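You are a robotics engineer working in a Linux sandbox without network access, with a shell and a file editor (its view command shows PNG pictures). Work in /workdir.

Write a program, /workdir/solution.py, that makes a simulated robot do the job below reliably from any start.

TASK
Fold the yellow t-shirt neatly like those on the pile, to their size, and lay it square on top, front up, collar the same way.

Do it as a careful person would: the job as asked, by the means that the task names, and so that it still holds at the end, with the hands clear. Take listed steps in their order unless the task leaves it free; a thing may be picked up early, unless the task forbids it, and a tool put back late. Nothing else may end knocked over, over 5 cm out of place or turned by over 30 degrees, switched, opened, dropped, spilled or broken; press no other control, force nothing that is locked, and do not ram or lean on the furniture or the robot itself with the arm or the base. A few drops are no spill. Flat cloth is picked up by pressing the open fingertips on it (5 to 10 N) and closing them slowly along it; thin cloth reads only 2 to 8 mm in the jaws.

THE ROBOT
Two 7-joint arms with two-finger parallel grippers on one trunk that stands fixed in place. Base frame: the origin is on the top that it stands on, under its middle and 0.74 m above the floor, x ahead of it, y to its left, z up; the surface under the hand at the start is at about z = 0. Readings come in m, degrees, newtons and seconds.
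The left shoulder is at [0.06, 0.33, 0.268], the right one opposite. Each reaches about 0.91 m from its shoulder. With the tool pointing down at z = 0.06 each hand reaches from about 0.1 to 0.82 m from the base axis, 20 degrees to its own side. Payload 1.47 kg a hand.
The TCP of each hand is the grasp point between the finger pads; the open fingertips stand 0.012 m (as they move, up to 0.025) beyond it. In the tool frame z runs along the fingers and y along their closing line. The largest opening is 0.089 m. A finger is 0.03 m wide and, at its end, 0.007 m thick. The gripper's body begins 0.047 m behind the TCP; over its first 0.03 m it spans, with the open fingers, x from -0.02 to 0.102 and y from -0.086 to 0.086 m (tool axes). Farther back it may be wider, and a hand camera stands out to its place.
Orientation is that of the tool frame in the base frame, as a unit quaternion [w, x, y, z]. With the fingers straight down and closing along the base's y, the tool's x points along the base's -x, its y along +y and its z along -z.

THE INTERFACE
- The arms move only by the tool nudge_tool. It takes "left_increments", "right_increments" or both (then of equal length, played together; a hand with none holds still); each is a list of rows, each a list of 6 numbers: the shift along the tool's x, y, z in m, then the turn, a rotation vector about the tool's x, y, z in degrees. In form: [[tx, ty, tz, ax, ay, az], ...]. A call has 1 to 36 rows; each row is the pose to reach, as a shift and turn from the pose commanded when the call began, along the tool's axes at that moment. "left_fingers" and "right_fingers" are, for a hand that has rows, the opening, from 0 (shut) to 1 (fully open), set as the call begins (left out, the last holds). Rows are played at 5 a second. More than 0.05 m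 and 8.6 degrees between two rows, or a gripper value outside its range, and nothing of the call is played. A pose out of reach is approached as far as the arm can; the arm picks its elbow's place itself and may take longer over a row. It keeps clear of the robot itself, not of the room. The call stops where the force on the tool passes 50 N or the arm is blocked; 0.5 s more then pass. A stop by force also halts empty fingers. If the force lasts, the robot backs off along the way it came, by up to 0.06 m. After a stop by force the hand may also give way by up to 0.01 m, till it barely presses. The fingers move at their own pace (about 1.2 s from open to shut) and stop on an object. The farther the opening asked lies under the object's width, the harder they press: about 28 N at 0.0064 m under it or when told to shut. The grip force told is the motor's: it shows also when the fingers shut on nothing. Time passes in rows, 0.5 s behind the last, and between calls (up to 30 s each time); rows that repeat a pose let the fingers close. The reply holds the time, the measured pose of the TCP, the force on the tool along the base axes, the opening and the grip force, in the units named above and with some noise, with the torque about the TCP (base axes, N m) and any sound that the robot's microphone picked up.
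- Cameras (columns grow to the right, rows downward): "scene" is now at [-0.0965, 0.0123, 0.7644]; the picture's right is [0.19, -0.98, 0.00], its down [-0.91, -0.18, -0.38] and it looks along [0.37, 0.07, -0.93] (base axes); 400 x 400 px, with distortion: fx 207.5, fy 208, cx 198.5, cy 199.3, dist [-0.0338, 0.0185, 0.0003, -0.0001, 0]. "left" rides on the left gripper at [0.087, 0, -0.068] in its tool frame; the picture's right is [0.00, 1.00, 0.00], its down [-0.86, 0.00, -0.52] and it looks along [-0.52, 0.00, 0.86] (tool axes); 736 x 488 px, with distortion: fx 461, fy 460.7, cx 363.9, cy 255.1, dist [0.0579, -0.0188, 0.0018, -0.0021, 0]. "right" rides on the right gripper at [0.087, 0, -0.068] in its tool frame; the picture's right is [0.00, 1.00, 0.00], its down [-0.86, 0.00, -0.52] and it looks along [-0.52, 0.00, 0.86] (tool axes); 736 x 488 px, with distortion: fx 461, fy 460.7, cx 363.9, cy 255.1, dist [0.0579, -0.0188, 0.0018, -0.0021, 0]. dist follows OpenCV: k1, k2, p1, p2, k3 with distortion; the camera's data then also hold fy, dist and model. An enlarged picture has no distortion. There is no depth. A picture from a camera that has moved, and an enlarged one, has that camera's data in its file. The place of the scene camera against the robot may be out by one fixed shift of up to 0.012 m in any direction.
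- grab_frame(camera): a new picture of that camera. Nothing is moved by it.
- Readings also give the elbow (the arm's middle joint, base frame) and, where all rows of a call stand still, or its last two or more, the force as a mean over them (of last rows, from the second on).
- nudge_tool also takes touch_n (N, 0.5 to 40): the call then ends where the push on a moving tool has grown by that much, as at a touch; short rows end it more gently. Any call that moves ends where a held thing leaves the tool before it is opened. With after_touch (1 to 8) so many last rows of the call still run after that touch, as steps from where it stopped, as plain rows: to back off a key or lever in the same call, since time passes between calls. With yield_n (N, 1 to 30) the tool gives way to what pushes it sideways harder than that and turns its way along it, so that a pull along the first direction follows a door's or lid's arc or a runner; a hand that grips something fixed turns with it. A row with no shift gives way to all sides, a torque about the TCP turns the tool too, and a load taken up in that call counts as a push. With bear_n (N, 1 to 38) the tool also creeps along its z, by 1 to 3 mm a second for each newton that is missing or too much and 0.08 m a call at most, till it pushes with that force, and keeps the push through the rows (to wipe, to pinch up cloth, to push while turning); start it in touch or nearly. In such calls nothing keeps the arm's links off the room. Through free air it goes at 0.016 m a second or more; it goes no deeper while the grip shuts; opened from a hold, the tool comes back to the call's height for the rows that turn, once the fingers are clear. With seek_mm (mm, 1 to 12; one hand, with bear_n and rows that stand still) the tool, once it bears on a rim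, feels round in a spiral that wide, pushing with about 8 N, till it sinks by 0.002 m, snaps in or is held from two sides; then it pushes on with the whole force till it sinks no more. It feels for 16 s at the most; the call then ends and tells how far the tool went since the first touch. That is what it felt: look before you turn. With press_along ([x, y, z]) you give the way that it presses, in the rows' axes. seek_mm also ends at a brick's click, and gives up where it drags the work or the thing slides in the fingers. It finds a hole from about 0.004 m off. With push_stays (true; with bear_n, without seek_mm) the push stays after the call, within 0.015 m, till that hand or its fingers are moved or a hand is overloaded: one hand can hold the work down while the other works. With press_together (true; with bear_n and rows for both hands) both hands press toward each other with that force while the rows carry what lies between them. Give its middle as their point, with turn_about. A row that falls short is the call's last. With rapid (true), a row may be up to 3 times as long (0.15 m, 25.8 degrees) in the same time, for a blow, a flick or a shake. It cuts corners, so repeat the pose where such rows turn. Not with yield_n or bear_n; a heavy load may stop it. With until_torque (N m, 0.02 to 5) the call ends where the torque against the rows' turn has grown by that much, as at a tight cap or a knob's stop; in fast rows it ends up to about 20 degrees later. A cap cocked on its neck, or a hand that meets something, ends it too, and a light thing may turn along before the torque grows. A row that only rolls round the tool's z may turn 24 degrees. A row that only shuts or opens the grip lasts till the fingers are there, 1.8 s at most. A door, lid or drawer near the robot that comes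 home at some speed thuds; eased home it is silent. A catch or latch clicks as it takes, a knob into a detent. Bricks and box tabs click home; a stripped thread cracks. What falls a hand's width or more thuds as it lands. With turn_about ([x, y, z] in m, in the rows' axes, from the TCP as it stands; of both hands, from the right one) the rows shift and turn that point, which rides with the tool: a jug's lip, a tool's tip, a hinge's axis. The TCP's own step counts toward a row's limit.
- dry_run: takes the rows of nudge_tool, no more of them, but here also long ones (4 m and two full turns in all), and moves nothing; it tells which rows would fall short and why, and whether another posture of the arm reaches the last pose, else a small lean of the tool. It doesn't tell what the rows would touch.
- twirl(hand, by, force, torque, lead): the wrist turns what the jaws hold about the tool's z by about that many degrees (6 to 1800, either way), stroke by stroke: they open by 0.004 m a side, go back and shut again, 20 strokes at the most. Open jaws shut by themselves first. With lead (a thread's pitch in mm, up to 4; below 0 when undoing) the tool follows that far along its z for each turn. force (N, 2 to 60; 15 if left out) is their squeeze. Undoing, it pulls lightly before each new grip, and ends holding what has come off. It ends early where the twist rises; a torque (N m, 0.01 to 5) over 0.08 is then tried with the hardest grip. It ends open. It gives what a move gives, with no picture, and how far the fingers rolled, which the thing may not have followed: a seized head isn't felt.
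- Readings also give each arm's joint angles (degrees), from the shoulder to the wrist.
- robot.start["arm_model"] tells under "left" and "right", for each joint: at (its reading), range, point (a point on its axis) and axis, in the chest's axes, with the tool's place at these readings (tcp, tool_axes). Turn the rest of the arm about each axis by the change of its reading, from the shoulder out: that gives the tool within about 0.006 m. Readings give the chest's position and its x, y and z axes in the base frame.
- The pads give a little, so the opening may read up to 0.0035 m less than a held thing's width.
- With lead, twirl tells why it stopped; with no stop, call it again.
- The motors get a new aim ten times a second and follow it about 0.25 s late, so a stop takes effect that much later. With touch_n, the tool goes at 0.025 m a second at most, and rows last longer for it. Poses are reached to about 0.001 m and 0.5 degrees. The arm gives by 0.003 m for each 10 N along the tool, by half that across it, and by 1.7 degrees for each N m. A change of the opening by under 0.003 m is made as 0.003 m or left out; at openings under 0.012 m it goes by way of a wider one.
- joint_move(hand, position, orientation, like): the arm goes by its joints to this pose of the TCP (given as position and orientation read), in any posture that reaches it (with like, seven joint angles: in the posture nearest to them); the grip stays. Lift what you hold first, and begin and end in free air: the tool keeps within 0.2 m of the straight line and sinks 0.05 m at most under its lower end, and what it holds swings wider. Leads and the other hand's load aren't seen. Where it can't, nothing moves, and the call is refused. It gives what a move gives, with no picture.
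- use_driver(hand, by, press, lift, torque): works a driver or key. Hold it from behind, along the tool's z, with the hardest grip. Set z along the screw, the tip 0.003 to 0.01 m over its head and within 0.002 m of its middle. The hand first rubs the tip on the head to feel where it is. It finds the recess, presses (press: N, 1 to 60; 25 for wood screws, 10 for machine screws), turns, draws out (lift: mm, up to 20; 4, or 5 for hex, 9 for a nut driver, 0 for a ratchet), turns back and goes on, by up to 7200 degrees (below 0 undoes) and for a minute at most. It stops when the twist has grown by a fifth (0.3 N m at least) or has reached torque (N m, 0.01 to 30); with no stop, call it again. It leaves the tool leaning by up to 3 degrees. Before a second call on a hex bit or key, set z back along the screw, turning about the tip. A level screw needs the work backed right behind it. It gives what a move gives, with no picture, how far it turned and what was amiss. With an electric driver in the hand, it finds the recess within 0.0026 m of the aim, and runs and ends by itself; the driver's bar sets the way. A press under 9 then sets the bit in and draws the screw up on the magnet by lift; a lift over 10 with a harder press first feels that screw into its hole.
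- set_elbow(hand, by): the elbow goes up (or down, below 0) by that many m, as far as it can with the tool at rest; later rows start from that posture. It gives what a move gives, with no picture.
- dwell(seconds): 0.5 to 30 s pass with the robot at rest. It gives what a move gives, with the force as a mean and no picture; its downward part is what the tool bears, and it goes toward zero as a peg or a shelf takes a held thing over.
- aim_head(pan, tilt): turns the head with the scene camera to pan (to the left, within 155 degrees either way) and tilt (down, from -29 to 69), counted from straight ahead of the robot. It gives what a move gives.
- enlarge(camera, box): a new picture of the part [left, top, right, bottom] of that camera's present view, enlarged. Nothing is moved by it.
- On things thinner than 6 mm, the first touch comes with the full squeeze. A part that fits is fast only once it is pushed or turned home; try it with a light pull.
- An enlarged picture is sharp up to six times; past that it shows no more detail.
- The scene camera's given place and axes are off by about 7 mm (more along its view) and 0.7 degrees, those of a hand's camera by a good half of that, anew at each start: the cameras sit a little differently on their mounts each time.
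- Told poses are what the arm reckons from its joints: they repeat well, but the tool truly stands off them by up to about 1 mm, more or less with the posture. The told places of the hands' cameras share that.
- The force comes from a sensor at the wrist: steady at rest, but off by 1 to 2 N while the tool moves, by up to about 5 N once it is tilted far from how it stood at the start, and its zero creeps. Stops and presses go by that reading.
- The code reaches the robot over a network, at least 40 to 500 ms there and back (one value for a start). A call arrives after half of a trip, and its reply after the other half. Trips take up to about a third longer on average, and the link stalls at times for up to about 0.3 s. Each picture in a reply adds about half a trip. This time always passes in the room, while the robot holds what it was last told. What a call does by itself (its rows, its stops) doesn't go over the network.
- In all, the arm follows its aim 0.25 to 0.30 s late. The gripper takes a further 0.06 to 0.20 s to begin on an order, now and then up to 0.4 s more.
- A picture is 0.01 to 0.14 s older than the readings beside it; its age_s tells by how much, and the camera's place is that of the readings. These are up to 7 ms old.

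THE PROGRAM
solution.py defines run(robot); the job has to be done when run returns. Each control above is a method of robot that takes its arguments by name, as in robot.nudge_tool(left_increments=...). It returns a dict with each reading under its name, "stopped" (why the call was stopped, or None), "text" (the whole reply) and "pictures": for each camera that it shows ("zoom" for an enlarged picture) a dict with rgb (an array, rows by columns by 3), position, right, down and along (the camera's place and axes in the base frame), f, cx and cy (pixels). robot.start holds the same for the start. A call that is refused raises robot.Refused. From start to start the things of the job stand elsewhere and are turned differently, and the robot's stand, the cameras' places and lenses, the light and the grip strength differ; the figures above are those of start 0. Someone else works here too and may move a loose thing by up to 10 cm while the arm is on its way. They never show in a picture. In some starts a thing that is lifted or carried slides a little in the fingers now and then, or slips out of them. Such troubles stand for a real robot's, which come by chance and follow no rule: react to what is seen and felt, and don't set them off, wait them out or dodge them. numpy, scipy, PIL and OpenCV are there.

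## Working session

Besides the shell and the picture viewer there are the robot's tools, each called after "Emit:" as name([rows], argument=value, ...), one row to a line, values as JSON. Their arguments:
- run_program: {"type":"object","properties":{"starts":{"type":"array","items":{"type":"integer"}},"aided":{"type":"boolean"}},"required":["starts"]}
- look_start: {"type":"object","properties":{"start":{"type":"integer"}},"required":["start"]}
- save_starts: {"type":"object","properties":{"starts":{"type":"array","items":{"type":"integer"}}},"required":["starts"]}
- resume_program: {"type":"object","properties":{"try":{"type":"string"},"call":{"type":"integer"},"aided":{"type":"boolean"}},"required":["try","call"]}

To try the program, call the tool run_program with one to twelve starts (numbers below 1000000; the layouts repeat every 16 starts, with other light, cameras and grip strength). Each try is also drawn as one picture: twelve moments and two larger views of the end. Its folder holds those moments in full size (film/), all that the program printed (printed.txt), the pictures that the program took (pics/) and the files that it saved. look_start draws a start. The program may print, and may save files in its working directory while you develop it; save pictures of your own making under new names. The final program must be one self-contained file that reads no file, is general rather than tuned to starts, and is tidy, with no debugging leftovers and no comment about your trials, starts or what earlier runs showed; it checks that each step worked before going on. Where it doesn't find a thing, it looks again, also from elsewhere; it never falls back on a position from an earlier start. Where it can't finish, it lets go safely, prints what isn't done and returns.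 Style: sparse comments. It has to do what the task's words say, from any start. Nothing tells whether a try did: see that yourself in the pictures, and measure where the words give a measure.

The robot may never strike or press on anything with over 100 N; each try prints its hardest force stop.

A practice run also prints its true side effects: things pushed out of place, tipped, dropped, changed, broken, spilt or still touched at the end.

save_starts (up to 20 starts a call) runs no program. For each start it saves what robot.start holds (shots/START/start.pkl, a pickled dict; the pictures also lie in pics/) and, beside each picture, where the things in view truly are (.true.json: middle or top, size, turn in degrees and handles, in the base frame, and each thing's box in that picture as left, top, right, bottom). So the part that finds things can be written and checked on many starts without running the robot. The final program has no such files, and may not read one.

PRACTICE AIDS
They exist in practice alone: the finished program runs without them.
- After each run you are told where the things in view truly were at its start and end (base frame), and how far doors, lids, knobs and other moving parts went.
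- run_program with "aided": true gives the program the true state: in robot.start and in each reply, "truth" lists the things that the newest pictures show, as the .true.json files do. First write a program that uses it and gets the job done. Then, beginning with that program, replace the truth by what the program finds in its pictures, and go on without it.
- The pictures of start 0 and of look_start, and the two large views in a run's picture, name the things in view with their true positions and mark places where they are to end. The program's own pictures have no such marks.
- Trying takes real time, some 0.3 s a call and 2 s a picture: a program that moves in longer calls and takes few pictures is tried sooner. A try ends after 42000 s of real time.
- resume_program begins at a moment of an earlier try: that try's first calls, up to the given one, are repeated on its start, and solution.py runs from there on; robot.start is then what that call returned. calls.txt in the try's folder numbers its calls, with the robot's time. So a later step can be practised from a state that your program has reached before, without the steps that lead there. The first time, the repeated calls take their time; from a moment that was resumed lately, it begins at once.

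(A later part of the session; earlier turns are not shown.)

```bash
cd /workdir; cmp solution.py dev/old/final_e18.py && cmp solution.py runs/022_start177/solution.py && echo same; python3 dev/t17.py 022; cp /tmp/m.png /tmp/strips.png; python3 dev/final_ends.py 022
```

```text
same
177 L1  [16.  15.8 16.  15.9 15.7 15.8 15.9] mid [-0.5 -0.3  0.   0.   0.1  0.  -0.4] collar -0.5
179 L3  [16.2 16.1 15.4 16.1 15.8 15.8 15.8] mid [-0.6 -0.3  0.3  0.2  0.1  0.  -0.2] collar -0.4
183 L7  [16.7 16.4 16.6 16.8 16.8 16.9 16.8] mid [-0.   0.  -0.1  0.   0.  -0.   0.2] collar 0.0
184 L8  [17.  16.9 16.4 16.9 16.9 16.7 16.4] mid [-0.7 -0.3  0.3  0.   0.  -0.  -0.3] collar -0.7
185 L9  [17.3 16.7 16.5 16.7 16.7 16.6 16.5] mid [-0.1 -0.   0.2  0.   0.  -0.2 -0.5] collar -0.1
186 L10 [16.5 16.3 16.  16.  16.1 15.8 15.6] mid [-0.2 -0.2  0.   0.1  0.2  0.  -0.2] collar -0.4
188 L12 [16.3 15.8 15.7 16.  15.9 15.6 15.4] mid [ 0.1 -0.2  0.1  0.3  0.1 -0.1 -0.2] collar 0.2
189 L13 [16.3 16.2 16.  16.4 16.4 16.4 16.9] mid [ 0.1  0.   0.  -0.1  0.   0.1  0.6] collar 0.3
190 L14 [16.  16.9 16.5 16.6 16.5 16.4 16.5] mid [-0.7 -0.2  0.   0.2  0.2  0.  -0.4] collar 0.5
201 L9  [16.5 16.6 16.3 16.4 16.3 16.3 16.3] mid [ 0.   0.1 -0.1  0.  -0.1 -0.1  0.2] collar 0.6
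206 L14 [16.7 16.1 16.2 16.9 16.9 16.9 17.4] mid [-0.4 -0.3  0.   0.2  0.2 -0.  -0.2] collar -0.3
207 L15 [17.  16.6 15.9 15.9 15.7 15.4 15.6] mid [ 0.3  0.  -0.1 -0.1 -0.1  0.2  0.1] collar 0.3
177 pile 18.7x22.6 | packet 18.0 (16.3..19.7) x 23.4 | edges L -0.5 R -0.1 collar +0.5 fold +0.3 | widest beyond pile L +0.9 R +0.3 | collar off -1.0 | turn -0.1
179 pile 18.8x22.6 | packet 18.6 (16.6..20.4) x 25.2 | edges L -0.5 R +0.3 collar +1.6 fold +1.0 | widest beyond pile L -0.0 R +1.6 | collar off +0.2 | turn +2.7
183 pile 19.1x23.0 | packet 19.0 (17.6..19.5) x 24.6 | edges L +0.3 R -0.3 collar +0.3 fold +1.3 | widest beyond pile L +1.4 R -0.2 | collar off +1.5 | turn -0.3
184 pile 18.8x22.7 | packet 17.6 (16.3..19.5) x 24.1 | edges L -0.8 R -0.4 collar +1.1 fold +0.3 | widest beyond pile L +0.3 R +0.5 | collar off +0.3 | turn +1.5
185 pile 19.0x23.0 | packet 18.3 (16.7..19.4) x 24.3 | edges L -0.5 R -0.2 collar +1.1 fold +0.2 | widest beyond pile L +0.3 R +0.0 | collar off +0.7 | turn +0.6
186 pile 18.9x22.8 | packet 17.6 (16.1..18.7) x 25.6 | edges L -0.4 R -0.8 collar +1.7 fold +1.0 | widest beyond pile L +0.1 R -0.3 | collar off +0.8 | turn -1.3
188 pile 18.7x22.7 | packet 18.0 (15.9..20.6) x 24.2 | edges L +0.2 R -0.8 collar +1.0 fold +0.5 | widest beyond pile L +2.2 R +0.0 | collar off +0.1 | turn -2.7
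189 pile 18.8x22.6 | packet 18.5 (17.2..19.2) x 23.8 | edges L -0.1 R -0.2 collar -0.1 fold +1.3 | widest beyond pile L +0.7 R -0.2 | collar off +0.4 | turn -2.8
190 pile 19.2x22.9 | packet 19.0 (17.1..20.4) x 24.6 | edges L -0.5 R +0.3 collar +1.6 fold +0.1 | widest beyond pile L +0.0 R +1.2 | collar off +0.7 | turn +1.0
201 pile 18.9x23.0 | packet 18.7 (16.7..21.0) x 24.6 | edges L +0.5 R -0.8 collar +1.0 fold +0.6 | widest beyond pile L +2.0 R +0.3 | collar off +1.9 | turn -1.8
206 pile 18.8x22.7 | packet 17.9 (16.9..18.6) x 24.0 | edges L -0.8 R -0.1 collar +0.8 fold +0.4 | widest beyond pile L -0.5 R +0.6 | collar off -0.5 | turn +2.6
207 pile 18.4x22.2 | packet 17.4 (16.0..18.3) x 23.3 | edges L -0.2 R -0.8 collar -0.1 fold +1.2 | widest beyond pile L +0.6 R -0.5 | collar off +1.4 | turn -3.6
```

View /tmp/m.png

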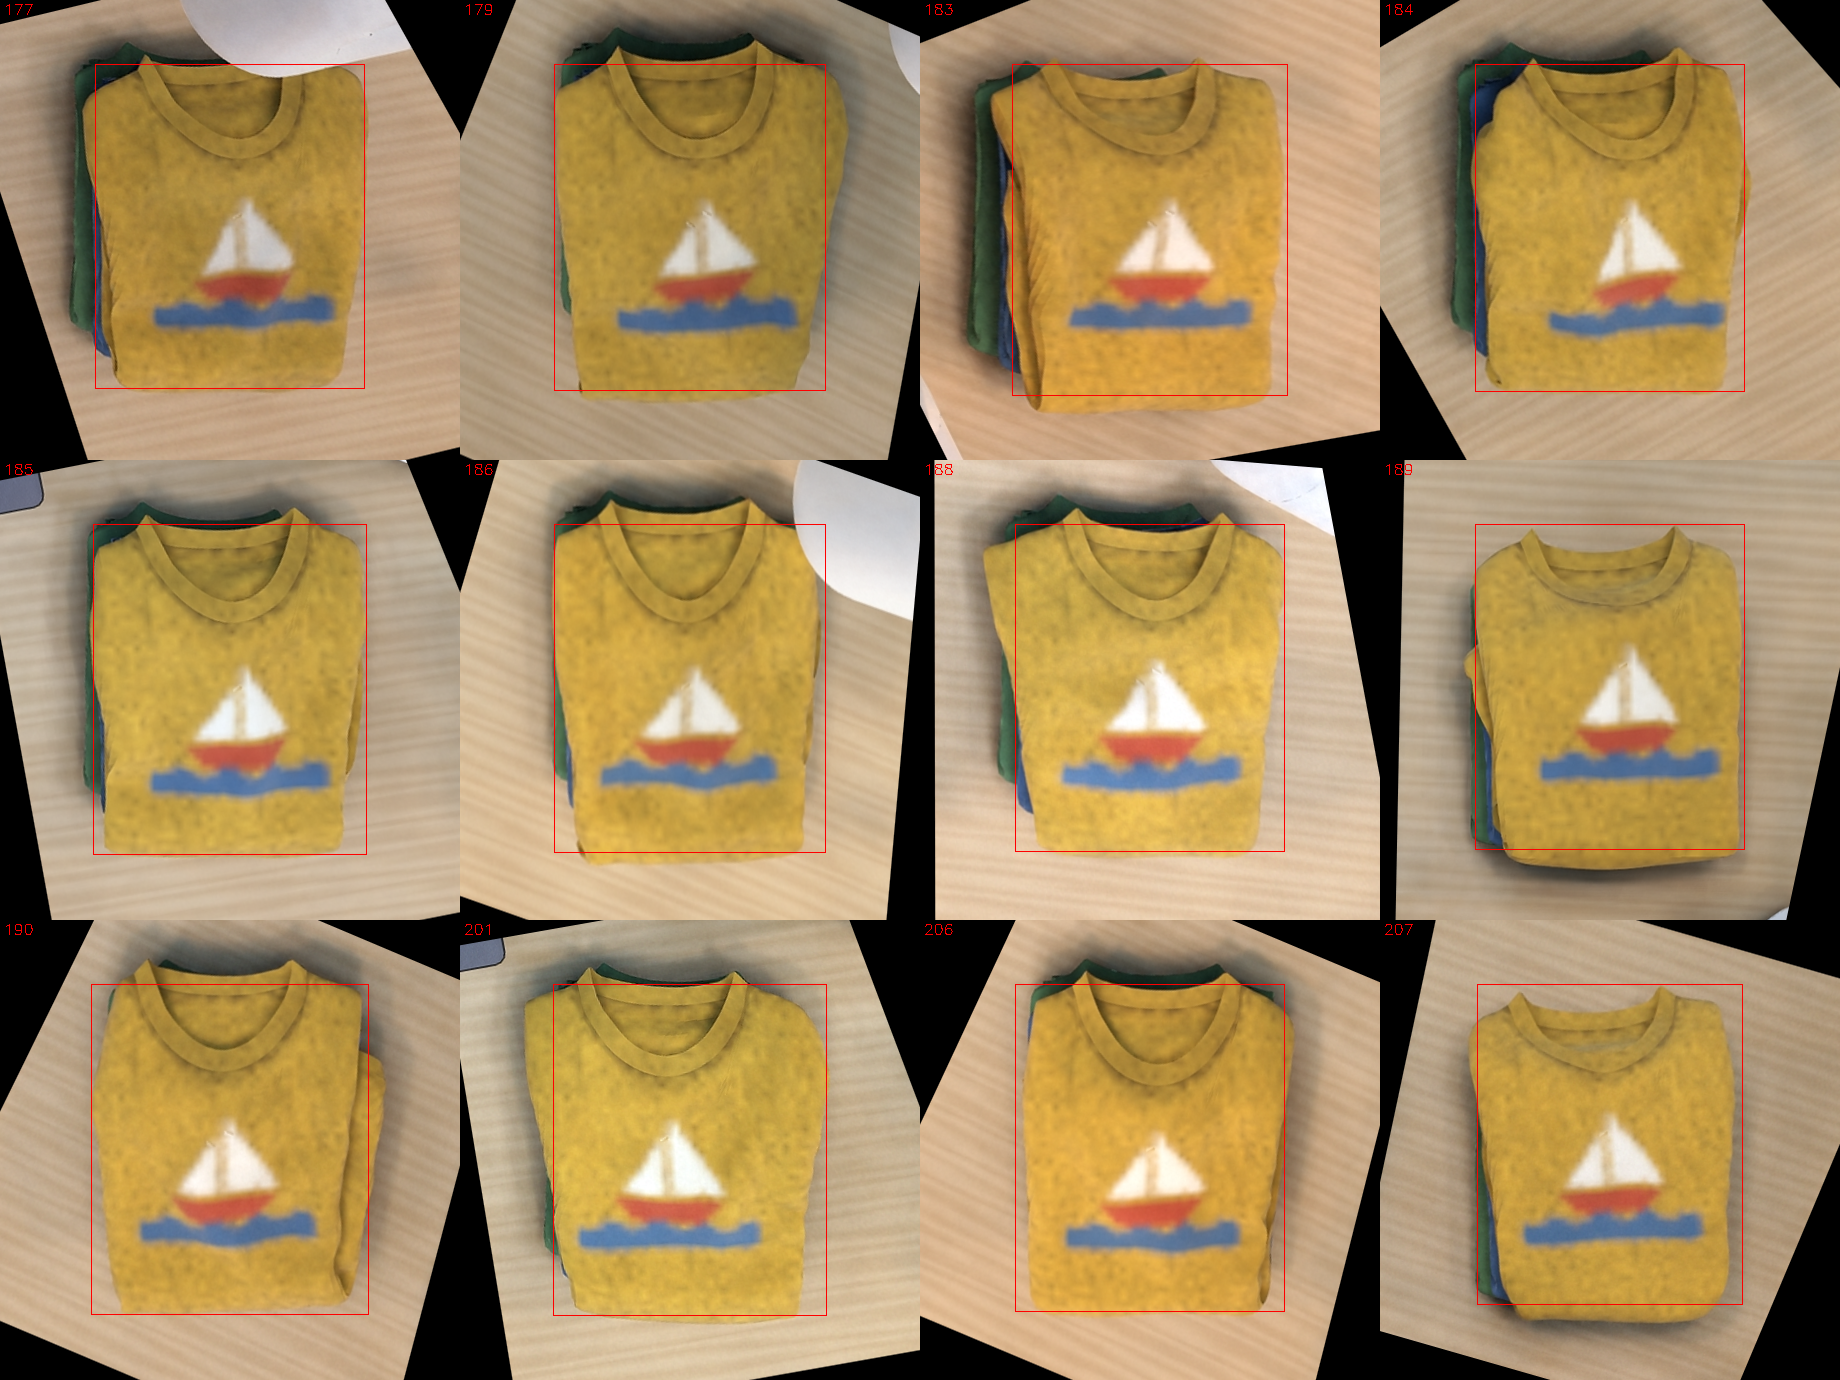

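```bash
cd /workdir
cat dev/taper.py; ls -d runs/01[3-9]_* | sed 's/_start.*//' | uniq -c; for r in 014 015 016 017 018; do f=$(ls -d runs/${r}_* | head -1); echo $r; grep -n "^TOE\|TOE =\|toes=\|toes =" $f/solution.py | cut -c1-190 | head -12; done
```

```text
"""taper.py RUNS...: widening of the shoulders in the last step"""
import sys,pickle,glob,json,numpy as np
exec(open('/workdir/dev/col2.py').read().split("rows=[]")[0])
def endpic(d,D):
    E=[l for l in D['looks'] if l['tag']=='end']
    if E: return E[-1]
    L=[l for l in D['looks'] if 'pile' in l][-1]; f=sorted(glob.glob(d+'/pics/*_zoom.json'))[-3]
    cam={k:np.array(v) for k,v in json.load(open(f)).items()}; cam['rgb']=cv2.imread(f[:-4]+'png')[...,::-1].copy()
    return dict(L,picture=corrected(cam,L['fix']))
rows=[]
for run in sys.argv[1:]:
  for d in sorted(glob.glob('/workdir/runs/'+run+'_*')):
    D=pickle.load(open(d+'/data.pkl','rb')); C=D['calls']
    if d.endswith('141'): continue
    try: S=[l for l in D['looks'] if l['tag']=='strip'][-1]; E=endpic(d,D)
    except Exception as e: print(d,e); continue
    P=Pile(*E['pile']); s=cloth_of(S,0.01)
    if not s.boat: continue
    g=s.as_strip(s.boat,0.189)[0]
    c=cloth_of(dict(E,frame=(P.neck,P.heading)),0.057)
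    shut=[i for i,c_ in enumerate(C) if (c_[1].get('left_fingers')==0 or c_[1].get('right_fingers')==0) and 'bear_n' in c_[1]]
    k=shut[-1]; r=min(i for i,c_ in enumerate(C) if i>k and c_[1].get('left_fingers'))
    q0=poses(C[k][2]); o=np.argsort(-g.local(q0[:,:2])[0]); q0=q0[o]
    hang=[poses(c_[2])[o] for c_ in C[k+1:r] if c_[0]=='nudge_tool']; q1=[q for q in hang if q[0,2]>0.28][-1]; q2=hang[-1]
    def feats(q):
        a=q[0,:2]-q[1,:2]; a/=norm(a); ahead=left_of(a)
        return -BOTH*(q[:,4:]@a), BOTH*wrap(q[:,3]-angle(a),180), q[:,4:]@ahead
    t0,y0,b0=feats(q0); t1,y1,b1=feats(q1); t2,y2,b2=feats(q2)
    kt=[i for i in shut if i<k-8][-1]; held=np.sign(np.mean([l for l in [Frame(*[l for l in D['looks'] if l['tag'].endswith('laid')][-1]['frame']).local(poses(C[kt][2])[:,:2])[0]]]))
    sd=np.array([0.045,0.06,0.075]); ss=s.sides(g,sd).mean(1)-BOTH*g.local(q0[:,:2])[0]; sf=s.sides(g,np.array([0.22,0.237])).mean(1)-BOTH*g.local(q0[:,:2])[0]
    hq=BOTH*P.local(q2[:,:2])[0]
    ps=c.sides(P,sd).mean(1)-hq; pm=c.sides(P,np.array([0.1,0.115,0.13])).mean(1)-hq; pf=c.sides(P,np.array([0.19,0.2])).mean(1)-hq
    view=P.local(E['picture']['position'][:2])[0]
    Y=(S['truth'] or {}).get('yellow'); cuff=np.sort(abs(g.local(np.array(Y['own_corners'])[2:,:2])[0])) if Y else [np.nan]*2
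    rows.append([int(run),int(d.split('start')[1]),*(1000*np.r_[ss.sum(),sf.sum(),ps.sum(),pm.sum(),pf.sum(),norm(q2[0,:2]-q2[1,:2])]),(t1-t0).sum(),(y1-y0).sum(),(t2-t0).sum(),(y2-y0).sum(),abs(y0).sum(),y0.sum(),(b1-b0).sum(),1000*(ps-ss)[0 if held>0 else 1],1000*(ps-ss)[1 if held>0 else 0],100*view,C[r][2]['time_s']-C[k][2]['time_s']])
    print(' '.join('%5.0f'%v for v in rows[-1]))
print('  run start strS  strF  pkS   pkM   pkF   gap  toeH  yawH  toeE  yawE |y0|   y0  backH dHeld dOther view  time')
R_=np.array(rows); np.set_printoptions(precision=2); print(R_.mean(0)); print(R_.std(0)); 
print(np.corrcoef(np.c_[R_[:,4]-R_[:,2],R_].T)[0,1:]); pickle.dump(R_,open('/tmp/taper.pkl','wb'))
     12 runs/013
     12 runs/014
     12 runs/015
     12 runs/016
     12 runs/017
     12 runs/018
     12 runs/019
014
015
922:TOE = 7                 # fingers that point inward keep the tucked sides shut while the strip hangs
016
863:    def pinch(self, plan, z, opening, least, force=6, bends=(0, 0), toes=(0, 0), retry=(0, 0)):
940:TOE = 7                 # fingers that point inward keep the tucked sides shut while the strip hangs
1062:        toes = [min(over(dot(leans[hand][:, 4:], unit(hanging[0][3] - 90 * SIDE[hand])).mean() - TOE), PRELEAN) for hand in HANDS]
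1063:        self.pinch(plan, 0.016, STACK_BITE, 0.006, force=8, toes=toes)
017
863:    def pinch(self, plan, z, opening, least, force=6, bends=(0, 0), toes=(0, 0), retry=(0, 0)):
940:TOE = 7                 # fingers that point inward keep the tucked sides shut while the strip hangs
1064:        toes = [min(over(dot(leans[hand][:, 4:], unit(hanging[0][3] - 90 * SIDE[hand])).mean() - TOE), PRELEAN) for hand in HANDS]
1065:        self.pinch(plan, 0.016, STACK_BITE, 0.006, force=8, toes=toes)
018
871:    def pinch(self, plan, z, opening, least, force=6, bends=(0, 0), toes=(0, 0), retry=(0, 0)):
903:    def through(self, lines, toes=(0, 0)):
909:    def carry(self, lines, toes=(0, 0), step=0.035):
913:    def lift(self, toward, line, toes=(0, 0)):
955:TOE = 7                 # fingers that point inward keep the tucked sides shut while the strip hangs
1084:                   toes=np.clip(toes_of(hanging, lines[0, 3]) - TOE, 0, MAX_BEND))
1085:        width, toes = self.line()[4], over(toes_of(self.arms.poses(), plan.line[3])) + TOE
```

```bash
cd /workdir; ls; ls dev; wc -l solution.py
```

```text
dev
pics
runs
shots
solution.py
start0
build.sh
col.py
col2.py
col3.py
dbg.py
drift.py
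e1.py
e10.py
e11.py
e12.py
e13.py
e14.py
e15.py
e16.py
e17.py
e18.py
e18d.py
e2.py
e3.py
e4.py
e5.py
e6.py
e7.py
e8.py
e9.py
ed13.py
ed13b.py
ed14.py
ed15.py
ed16.py
ed17.py
ed18.py
endpics.py
ends.py
final_ends.py
ghost.py
hng.py
inject.py
layouts.pkl
lib0.py
lib1.py
log.py
looks.py
mock.py
mock2.py
mockall.sh
mont.py
old
p1.py
p2.py
p3.py
p4.py
p5.py
p6.py
pho.py
photo.py
pinches.py
pk.py
pk2.py
plans.py
rect.py
stk.py
strips.py
sub.py
t1.py
t10.py
t11.py
t12.py
t13.py
t14.py
t15.py
t16.py
t17.py
t2.py
t3.py
t4.py
t5.py
t6.py
t7.py
t8.py
t9.py
tables.pkl
taper.py
tck.py
util.py
wid.py
1210 solution.py
```

```bash
cd /workdir; cat solution.py | sed -n 1,420p
```

```text
"""Spread the yellow t-shirt front up, tuck its sides under, and lay it on the pile folded in half."""
import cv2
import numpy as np
from scipy import linalg, ndimage, optimize, stats
from scipy.spatial.transform import Rotation

HANDS = ("left", "right")
SIDE = {"left": 1, "right": -1}
BASE = {"left": np.array([0.06, 0.33]), "right": np.array([0.06, -0.33])}
SHOULDER_Z = 0.268
UPPER_ARM, FOREARM = 0.298, 0.351
TIP = 0.0243            # fingertips beyond the TCP, with the jaws nearly shut
WRIST = 0.271           # fingertips to the wrist, along the tool
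WRIST_OFFSET = 0.076
MAX_TWIST = 166.0       # of the hand against the arm's direction
OPEN = 0.089

# Balls that stand for the robot's shape: x, y, z and radius.
HAND_BALLS = np.array([[0, 0, -0.02, 0.022], [0, 0.035, -0.08, 0.028], [0, -0.035, -0.08, 0.028],
                       [0, 0, -0.12, 0.045], [0.048, 0, -0.1, 0.03], [0.082, 0, -0.1, 0.035],
                       [0, 0, -0.19, 0.047], [0, 0, -0.27, 0.055]])
FIXED_BALLS = {hand: np.array([[0, 0, z, 0.035] for z in np.arange(0.02, 0.4, 0.06)] + [[-0.08, 0, 0.78, 0.09]]
                              + [[*base, z, 0.07] for base in BASE.values() for z in (0.04, 0.15)]
                              + [[*base, 0.26, 0.085 if owner == hand else 0.1] for owner, base in BASE.items()])
               for hand in HANDS}


class Trouble(Exception):
    """A step did not work."""


def unit(deg):
    return np.stack([np.cos(np.radians(deg)), np.sin(np.radians(deg))], -1)


def angle(v):
    return np.degrees(np.arctan2(v[..., 1], v[..., 0]))


def wrap(deg, period=360.0):
    return (deg + period / 2) % period - period / 2


def norm(v):
    return np.sqrt(np.sum(np.square(v), -1))


def dot(a, b):
    return np.sum(a * b, -1)


def left_of(v):
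    return np.stack([-v[..., 1], v[..., 0]], -1)


def over(x):
    return np.maximum(x, 0)


def joined(*parts):
    """Joins vectors and numbers along the last axis; the first part is a vector."""
    parts = [np.asarray(part, float) for part in parts]
    shape = np.broadcast_shapes(parts[0].shape[:-1], *(part.shape for part in parts[1:]))
    return np.concatenate([np.broadcast_to(parts[0], shape + parts[0].shape[-1:]),
                           *(np.broadcast_to(part, shape)[..., None] for part in parts[1:])], -1)


def inside(polygon, points):
    """How far the points lie inside a convex polygon; negative outside."""
    edges = np.roll(polygon, -1, 0) - polygon
    normals = left_of(edges) / norm(edges)[:, None] * np.sign(dot(left_of(edges[0]), edges[1]))
    return np.min(points @ normals.T - dot(polygon, normals), -1)


# A pose is [x, y, z of the fingertips, heading of the hand camera, lean of the fingers along x and y].

def axes(poses):
    """The tool's x, y and z axes, as rows."""
    lean = np.radians(poses[..., 4:])
    tilt = norm(lean)
    z = joined(np.sinc(tilt / np.pi)[..., None] * lean, -np.cos(tilt))
    flat = joined(unit(poses[..., 3]), 0)
    x = flat - (dot(flat, z) / (1 - z[..., 2]))[..., None] * (z - (0, 0, 1))
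    return np.stack([x, np.cross(z, x), z], -2)


def azimuth(hand, xy):
    return angle(np.asarray(xy)[..., :2] - BASE[hand])


def skeleton(hand, tips, pointing):
    """Elbow and wrist from the shoulder, and by how much the arm is overstretched or the elbow swings back."""
    flange = tips - (*BASE[hand], SHOULDER_Z) - WRIST * pointing
    out = joined(flange[..., :2] / norm(flange[..., :2])[..., None], 0)
    aside = out - pointing * dot(out, pointing)[..., None]
    wrist = flange - WRIST_OFFSET * aside / norm(aside)[..., None]
    span = norm(wrist)
    rise = np.arctan2(wrist[..., 2], dot(wrist, out)) + np.arccos(
        np.clip((UPPER_ARM ** 2 + span ** 2 - FOREARM ** 2) / (2 * UPPER_ARM * span), -1, 1))
    elbow = UPPER_ARM * joined(out[..., :2] * np.cos(rise)[..., None], np.sin(rise))
    return elbow, wrist, over(span - 0.635) + over(0.125 - span) + over(-0.135 - dot(elbow, out))


def upright(hand, tips, heading):
    """The most upright poses in reach."""
    out = unit(azimuth(hand, tips))
    tilts = np.arange(-36.0, 46.0, 3.0)
    pointing = joined(out[..., None, :] * np.sin(np.radians(tilts))[:, None], -np.cos(np.radians(tilts)))
    strain = skeleton(hand, np.asarray(tips)[..., None, :], pointing)[2]
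    tilt = tilts[np.argmin(strain + 2e-4 * abs(tilts), -1)]
    return joined(tips, heading, tilt * out[..., 0], tilt * out[..., 1])


def overlap(a, b):
    """How deep two sets of balls reach into each other."""
    a, b = a[..., :, None, :], b[..., None, :, :]
    return np.max(a[..., 3] + b[..., 3] - norm(a[..., :3] - b[..., :3]), (-1, -2))


def faults(table, poses, slack=0):
    """What speaks against these poses of the hands, in metres. The slack is room that they can still make between them."""
    found, balls = [], []
    for hand, pose in poses.items():
        frame = axes(pose)
        elbow, wrist, strain = skeleton(hand, pose[..., :3], frame[..., 2, :])
        grip = joined(pose[..., None, :3] + HAND_BALLS[:, :3] @ frame, HAND_BALLS[:, 3])
        links = np.stack([elbow * 0.5] + [elbow + t * (wrist - elbow) for t in (0, 0.25, 0.5, 0.75, 1)], -2)
        balls.append(np.concatenate([grip, joined(links + (*BASE[hand], SHOULDER_Z), 0.06)], -2))
        twist = abs(pose[..., 3] - angle(wrist))
        beyond = np.max(grip[..., 3] - inside(table, grip[..., :2]), -1)
        found += [3 * strain, over(overlap(grip, FIXED_BALLS[hand]) + 0.02), 0.003 * over(twist - MAX_TWIST), 3 * over(beyond)]
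    if len(balls) == 2:
        depth = overlap(*balls) - slack
        found.append(over(depth + 0.02) + 5 * over(depth - 0.025))
    return np.stack(found, -1)


def eased(table, wished, still, level=False, stiff=False):
    """Bends the headings and leans of the paths as far as their faults demand.

    The hands in still stand where they are. With level, the fingertips end at one height.
    With stiff, the hands give way mainly by leaning along their closing lines.
    """
    hands, start = list(wished), np.stack(list(wished.values()), 1)
    count, size = len(start), 3 * len(hands)

    def poses(bend):
        bent = start + np.concatenate([0 * bend, bend], -1)
        return {hand: bent[..., k, :] for k, hand in enumerate(hands)}

    def errors(bend):
        paths = poses(bend)
        rest = {hand: np.broadcast_to(pose, bend.shape[:-2] + (6,)) for hand, pose in still.items()}
        tilts = [dot(path[..., 4:], left_of(unit(path[..., 3]))) for path in paths.values()]
        uneven = 5 * level * (np.arange(count) == count - 1)[:, None] * np.stack(tilts, -1)
        twists = 0.5 * bend[..., 0], 1.5 * dot(bend[..., 1:], unit(start[..., 3]))
        return np.concatenate([1000 * faults(table, {**paths, **rest}), uneven, *(stiff * twist for twist in twists)], -1)

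    if abs(errors(np.zeros((count, len(hands), 3)))).max() < 1:
        return wished
    smooth = np.kron(np.vstack([0.1 * np.eye(count), 0.4 * (np.eye(count) - np.eye(count, k=-1))]), np.eye(size))

    def residuals(x):
        return np.concatenate([errors(x.reshape(count, -1, 3)).ravel(), smooth @ x])

    def slopes(x):
        tries = errors(x.reshape(count, -1, 3) + 0.2 * np.eye(size + 1, size).reshape(size + 1, 1, -1, 3))
        return np.vstack([linalg.block_diag(*np.moveaxis(tries[:-1] - tries[-1], 0, -1) / 0.2), smooth])

    plain = np.stack([upright(hand, path[:, :3], path[:, 3]) - path for hand, path in wished.items()], 1)[..., 3:]
    first = min((share * plain.ravel() for share in (0, 0.5, 1)), key=lambda x: norm(residuals(x)))
    best = optimize.least_squares(residuals, first, slopes, x_scale=10, ftol=2e-4, max_nfev=50)
    return poses(best.x.reshape(count, -1, 3))


def stepped(now, goals, step, turn):
    """Cuts the hands' ways from now through their goals into rows of limited size."""
    keys = np.stack([np.vstack([now[hand], *way]) for hand, way in goals.items()], 1)
    rows = []
    for a, b in zip(keys, keys[1:]):
        tilt = np.radians(np.maximum(norm(a[:, 4:]), norm(b[:, 4:])))
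        swing = norm((b - a)[:, 3:]) * np.sqrt(1 + np.sin(tilt / 2))
        count = max(1, int(np.ceil(max(norm((b - a)[:, :3]).max() / step, swing.max() / turn))))
        rows += list(np.linspace(a, b, count + 1)[1:])
    return dict(zip(goals, np.moveaxis(rows, 1, 0)))


class Arms:
    """Moves the two hands through poses in the base frame."""

    def __init__(self, robot, table):
        self.robot = robot
        self.table = table
        self.state = robot.start

    def call(self, name, **args):
        reply = getattr(self.robot, name)(**args)
        if "left_position" in reply:
            self.state = reply
        return reply

    def frame(self, hand):
        w, x, y, z = self.state[hand + "_orientation"]
        return np.array(self.state[hand + "_position"]), Rotation.from_quat([x, y, z, w])

    def pose(self, hand):
        tcp, turn = self.frame(hand)
        axis = turn.apply([0, 0, 1])
        lean = axis[:2] / max(norm(axis[:2]), 1e-9) * np.degrees(np.arccos(np.clip(-axis[2], -1, 1)))
        erect = Rotation.from_rotvec([-lean[1], lean[0], 0], degrees=True) * turn
        rough = azimuth(hand, tcp) + SIDE[hand] * self.state[hand + "_joint angles"][6]
        heading = rough + wrap(angle(erect.apply([1, 0, 0])) - rough)
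        return np.array([*(tcp + TIP * axis), heading, *lean])

    def poses(self):
        return {hand: self.pose(hand) for hand in HANDS}

    def width(self, hand):
        return self.state[hand + "_width"]

    def force(self, hand):
        return np.array(self.state[hand + "_force"])

    def play(self, paths, opening=None, **options):
        """Runs one pose a row. Returns why the robot stopped, or None."""
        for first in range(0, max(map(len, paths.values())), 36):
            args = dict(options)
            for hand, path in paths.items():
                tcp, turn = self.frame(hand)
                path = path[first:first + 36]
                frames = axes(path)
                shifts = turn.inv().apply(path[:, :3] - TIP * frames[:, 2] - tcp)
                turns = (turn.inv() * Rotation.from_matrix(frames.transpose(0, 2, 1))).as_rotvec(degrees=True)
                args[hand + "_increments"] = np.hstack([shifts, turns]).tolist()
                if opening is not None:
                    args[hand + "_fingers"] = opening / OPEN
            stopped = self.call("nudge_tool", **args)["stopped"]
            if stopped:
                return stopped
        return None

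    def swivel(self, hand):
        """How far the elbow has drifted from its highest place."""
        pose = self.pose(hand)
        elbow = skeleton(hand, pose[:3], axes(pose)[2])[0] + (*BASE[hand], SHOULDER_Z)
        return norm(elbow - self.state[hand + "_elbow"])

    def raise_elbows(self, paths):
        """Takes the drift out of an elbow that could swing back into the room on this path. Returns whether one had drifted."""
        drifted = False
        for hand, path in paths.items():
            room = skeleton(hand, path[:, :3], axes(path)[:, 2])[0][:, 0].min() + BASE[hand][0]
            if self.swivel(hand) > np.clip(room + 0.03, 0.025, 0.09):
                self.call("set_elbow", hand=hand, by=0.15)
                drifted = True
        return drifted

    def move(self, goals, opening=None, step=0.045, level=False, stiff=False, **options):
        """Takes each hand through its list of poses, in step with the other."""
        now = self.poses()
        still = {hand: now[hand] for hand in HANDS if hand not in goals}
        paths = eased(self.table, stepped(now, goals, step, 6.5), still, level, stiff)
        drift = np.max([abs(np.gradient(azimuth(hand, np.vstack([now[hand], path])))[1:])
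                        * np.interp(norm(path[:, :2] - BASE[hand]), (0.3, 0.45), (1, 0.3))
                        for hand, path in paths.items()], 0)
        legs = (np.cumsum(drift) * 0.999 / (drift.sum() + 1e-9) * np.ceil(drift.sum() / 22)).astype(int)
        for rows in np.split(np.arange(len(legs)), np.flatnonzero(np.diff(legs)) + 1):
            stopped = self.follow({hand: path[rows] for hand, path in paths.items()}, opening, **options)
            if stopped:
                return stopped
        return None

    def follow(self, paths, opening, **options):
        """Plays the paths, and their rest again where the hands fell short because an elbow had drifted."""
        self.raise_elbows(paths)
        for _ in range(2):
            stopped = self.play(stepped(self.poses(), paths, 0.046, 8.2), opening, **options)
            misses = np.max([norm(path[:, :3] - self.pose(hand)[:3]) for hand, path in paths.items()], 0)
            paths = {hand: path[np.argmin(misses):] for hand, path in paths.items()}
            if stopped or misses[-1] < 0.02 or not self.raise_elbows(paths):
                break
        return stopped

    def travel(self, hand, pose):
        """Takes an empty hand through free air, and ends with the elbow at its highest."""
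        ends = np.array([self.pose(hand), pose])
        ways, reach = np.linspace(*azimuth(hand, ends), 12), np.linspace(*norm(ends[:, :2] - BASE[hand]), 12)
        arc = np.linspace(*ends, 12)
        arc[:, :2] = BASE[hand] + reach[:, None] * unit(ways)
        risk = faults(self.table, {name: arc if name == hand else np.tile(self.pose(name), (12, 1)) for name in HANDS}).sum(-1)
        if risk.max() < risk[[0, -1]].max() + 0.005:
            frame = axes(pose)
            x, y, z, w = Rotation.from_matrix(frame.T).as_quat()
            like = [-SIDE[hand] * ways[-1], -20, 0, 120, 0, 80, SIDE[hand] * (pose[3] - ways[-1])]
            try:
                return self.call("joint_move", hand=hand, position=(pose[:3] - TIP * frame[2]).tolist(),
                                 orientation=[w, x, y, z], like=like)["stopped"]
            except self.robot.Refused:
                pass
        return self.move({hand: [pose]})

    def stay(self, hands, rows, opening=None, **options):
        for hand in hands:
            options[hand + "_increments"] = [[0.0] * 6] * rows
            if opening is not None:
                options[hand + "_fingers"] = opening / OPEN
        return self.call("nudge_tool", **options)["stopped"]


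def project(camera, points):
    turn = np.array([camera["right"], camera["down"], camera["along"]])
    x, y, z = np.moveaxis((points - np.asarray(camera["position"])) @ turn.T, -1, 0)
    x, y = x / np.maximum(z, 1e-3), y / np.maximum(z, 1e-3)
    if camera.get("dist") is not None:
        k1, k2, p1, p2, k3 = camera["dist"]
        r2 = np.minimum(x * x + y * y, 3.0)
        scale = 1 + k1 * r2 + k2 * r2 ** 2 + k3 * r2 ** 3
        x, y = (x * scale + 2 * p1 * x * y + p2 * (r2 + 2 * x * x),
                y * scale + p1 * (r2 + 2 * y * y) + 2 * p2 * x * y)
    return np.stack([camera["f"] * x + camera["cx"], camera.get("fy", camera["f"]) * y + camera["cy"]], -1)


def corrected(camera, fix):
    turn = Rotation.from_rotvec(fix[3:])
    return {**camera, "position": camera["position"] + fix[:3],
            **{name: turn.apply(camera[name]) for name in ("right", "down", "along")}}


def sample(picture, points):
    uv = project(picture, points).astype(np.float32)
    return cv2.remap(picture["rgb"], uv[..., 0], uv[..., 1], cv2.INTER_LINEAR)


def tint(rgb):
    """Logarithms of red over green, blue over green, and green."""
    log = np.log(cv2.GaussianBlur(rgb.astype(np.float32), (0, 0), 0.7) + 4)
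    return np.stack([log[..., 0] - log[..., 1], log[..., 2] - log[..., 1], log[..., 1]], -1)


def disc(radius):
    return cv2.getStructuringElement(cv2.MORPH_ELLIPSE, (2 * radius + 1,) * 2)


def opened(mask, radius):
    return cv2.morphologyEx(mask.astype(np.uint8), cv2.MORPH_OPEN, disc(radius)) > 0


def closed(mask, radius):
    return cv2.morphologyEx(mask.astype(np.uint8), cv2.MORPH_CLOSE, disc(radius)) > 0


def largest(mask):
    labels, count = ndimage.label(mask)
    return labels == 1 + np.argmax(np.bincount(labels.ravel())[1:]) if count else mask


class Grid:
    """A square raster on the table: rows run along x, columns along y."""

    def __init__(self, centre, half, cell):
        self.cell = cell
        self.origin = np.asarray(centre, float) - half
        self.size = int(round(2 * half / cell))
        self.xy = self.origin + cell * np.moveaxis(np.indices((self.size,) * 2), 0, -1)

    def draw(self, polygon):
        mask = np.zeros((self.size,) * 2, np.uint8)
        corners = np.round((polygon - self.origin)[:, ::-1] / self.cell * 16).astype(np.int32)
        return cv2.fillPoly(mask, [corners], 1, shift=4) > 0

    def outline(self, mask):
        contours, _ = cv2.findContours(mask.astype(np.uint8), cv2.RETR_EXTERNAL, cv2.CHAIN_APPROX_NONE)
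        if not contours:
            raise Trouble("the picture shows no cloth there")
        return self.origin + self.cell * max(contours, key=len)[:, 0, ::-1]

    def read(self, values, points):
        index = np.moveaxis((points - self.origin) / self.cell, -1, 0)
        return ndimage.map_coordinates(values, index, order=1, mode="nearest")


def find_table(picture):
    """The table top's corners and its tint."""
    grid = Grid((0.25, 0.0), 1.0, 0.005)
    colour = tint(sample(picture, joined(grid.xy, 0)))
    wood = np.median(colour[np.all(abs(grid.xy - (0.32, 0)) < (0.2, 0.3), -1)], 0)
    smooth = cv2.GaussianBlur(colour, (0, 0), 1.0)
    edge = np.sqrt(sum(np.sum(g ** 2, -1) for g in np.gradient(smooth, axis=(0, 1))))
    top = largest(opened(np.all(abs(colour - wood) < (0.08, 0.1, 0.45), -1) & (edge < 0.025), 3))
    centre, size, turn = cv2.minAreaRect(grid.xy[top].astype(np.float32))
    return cv2.boxPoints((centre, (size[0] + 0.015, size[1] + 0.015), turn)).astype(float), wood


def find_tips(picture, pose):
    """Where an edge of the shut fingertips is, where the picture shows it, and how well it matches."""
    across, along = np.meshgrid(0.0005 * np.arange(-120, 121), 0.0005 * np.arange(-150, 91))
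    points = pose[:3] + joined([-0.007], across, along) @ axes(pose)
    light = sample(picture, points).max(-1).astype(np.float32)
    dark = -np.clip(light / max(np.percentile(light, 70), 1), 0.35, 0.7)
    y, z = across[90:166, 80:161], along[90:166, 80:161]
    shape = (abs(y) < 0.006) & (z < 0) | (abs(y) < 0.013) & (z < -0.0125)
    score = cv2.matchTemplate(dark.astype(np.float32), shape.astype(np.float32), cv2.TM_CCOEFF_NORMED)
    row, column = np.unravel_index(np.argmax(score), score.shape)
    return points[150, 120], points[row + 60, column + 40], score.max()


def camera_fix(sightings):
    """The shift and turn of the scene camera that explain where the fingertips were seen."""
    def errors(fix):
        misses = [(project(corrected(picture, fix), true) - project(picture, seen)) / picture["f"] / 0.0015
                  for picture, true, seen in sightings]
        return np.concatenate([*misses, fix[:3] / 0.008, fix[3:] / 0.012])
    return optimize.least_squares(errors, np.zeros(6), x_scale=0.01, loss="soft_l1").x


CLOTH_TOP, PILE_TOP, PACKET_TOP = 0.008, 0.042, 0.06
LENGTH = 0.435          # of the shirt, from its neck to its hem
HULL = 0.162            # from the neck down to the hull of the printed boat
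SAIL_SLANT = 10.0       # the larger sail stands to one side of the mast
# Half of the flat shirt's outline: across from its middle line, and down from its neck.
```

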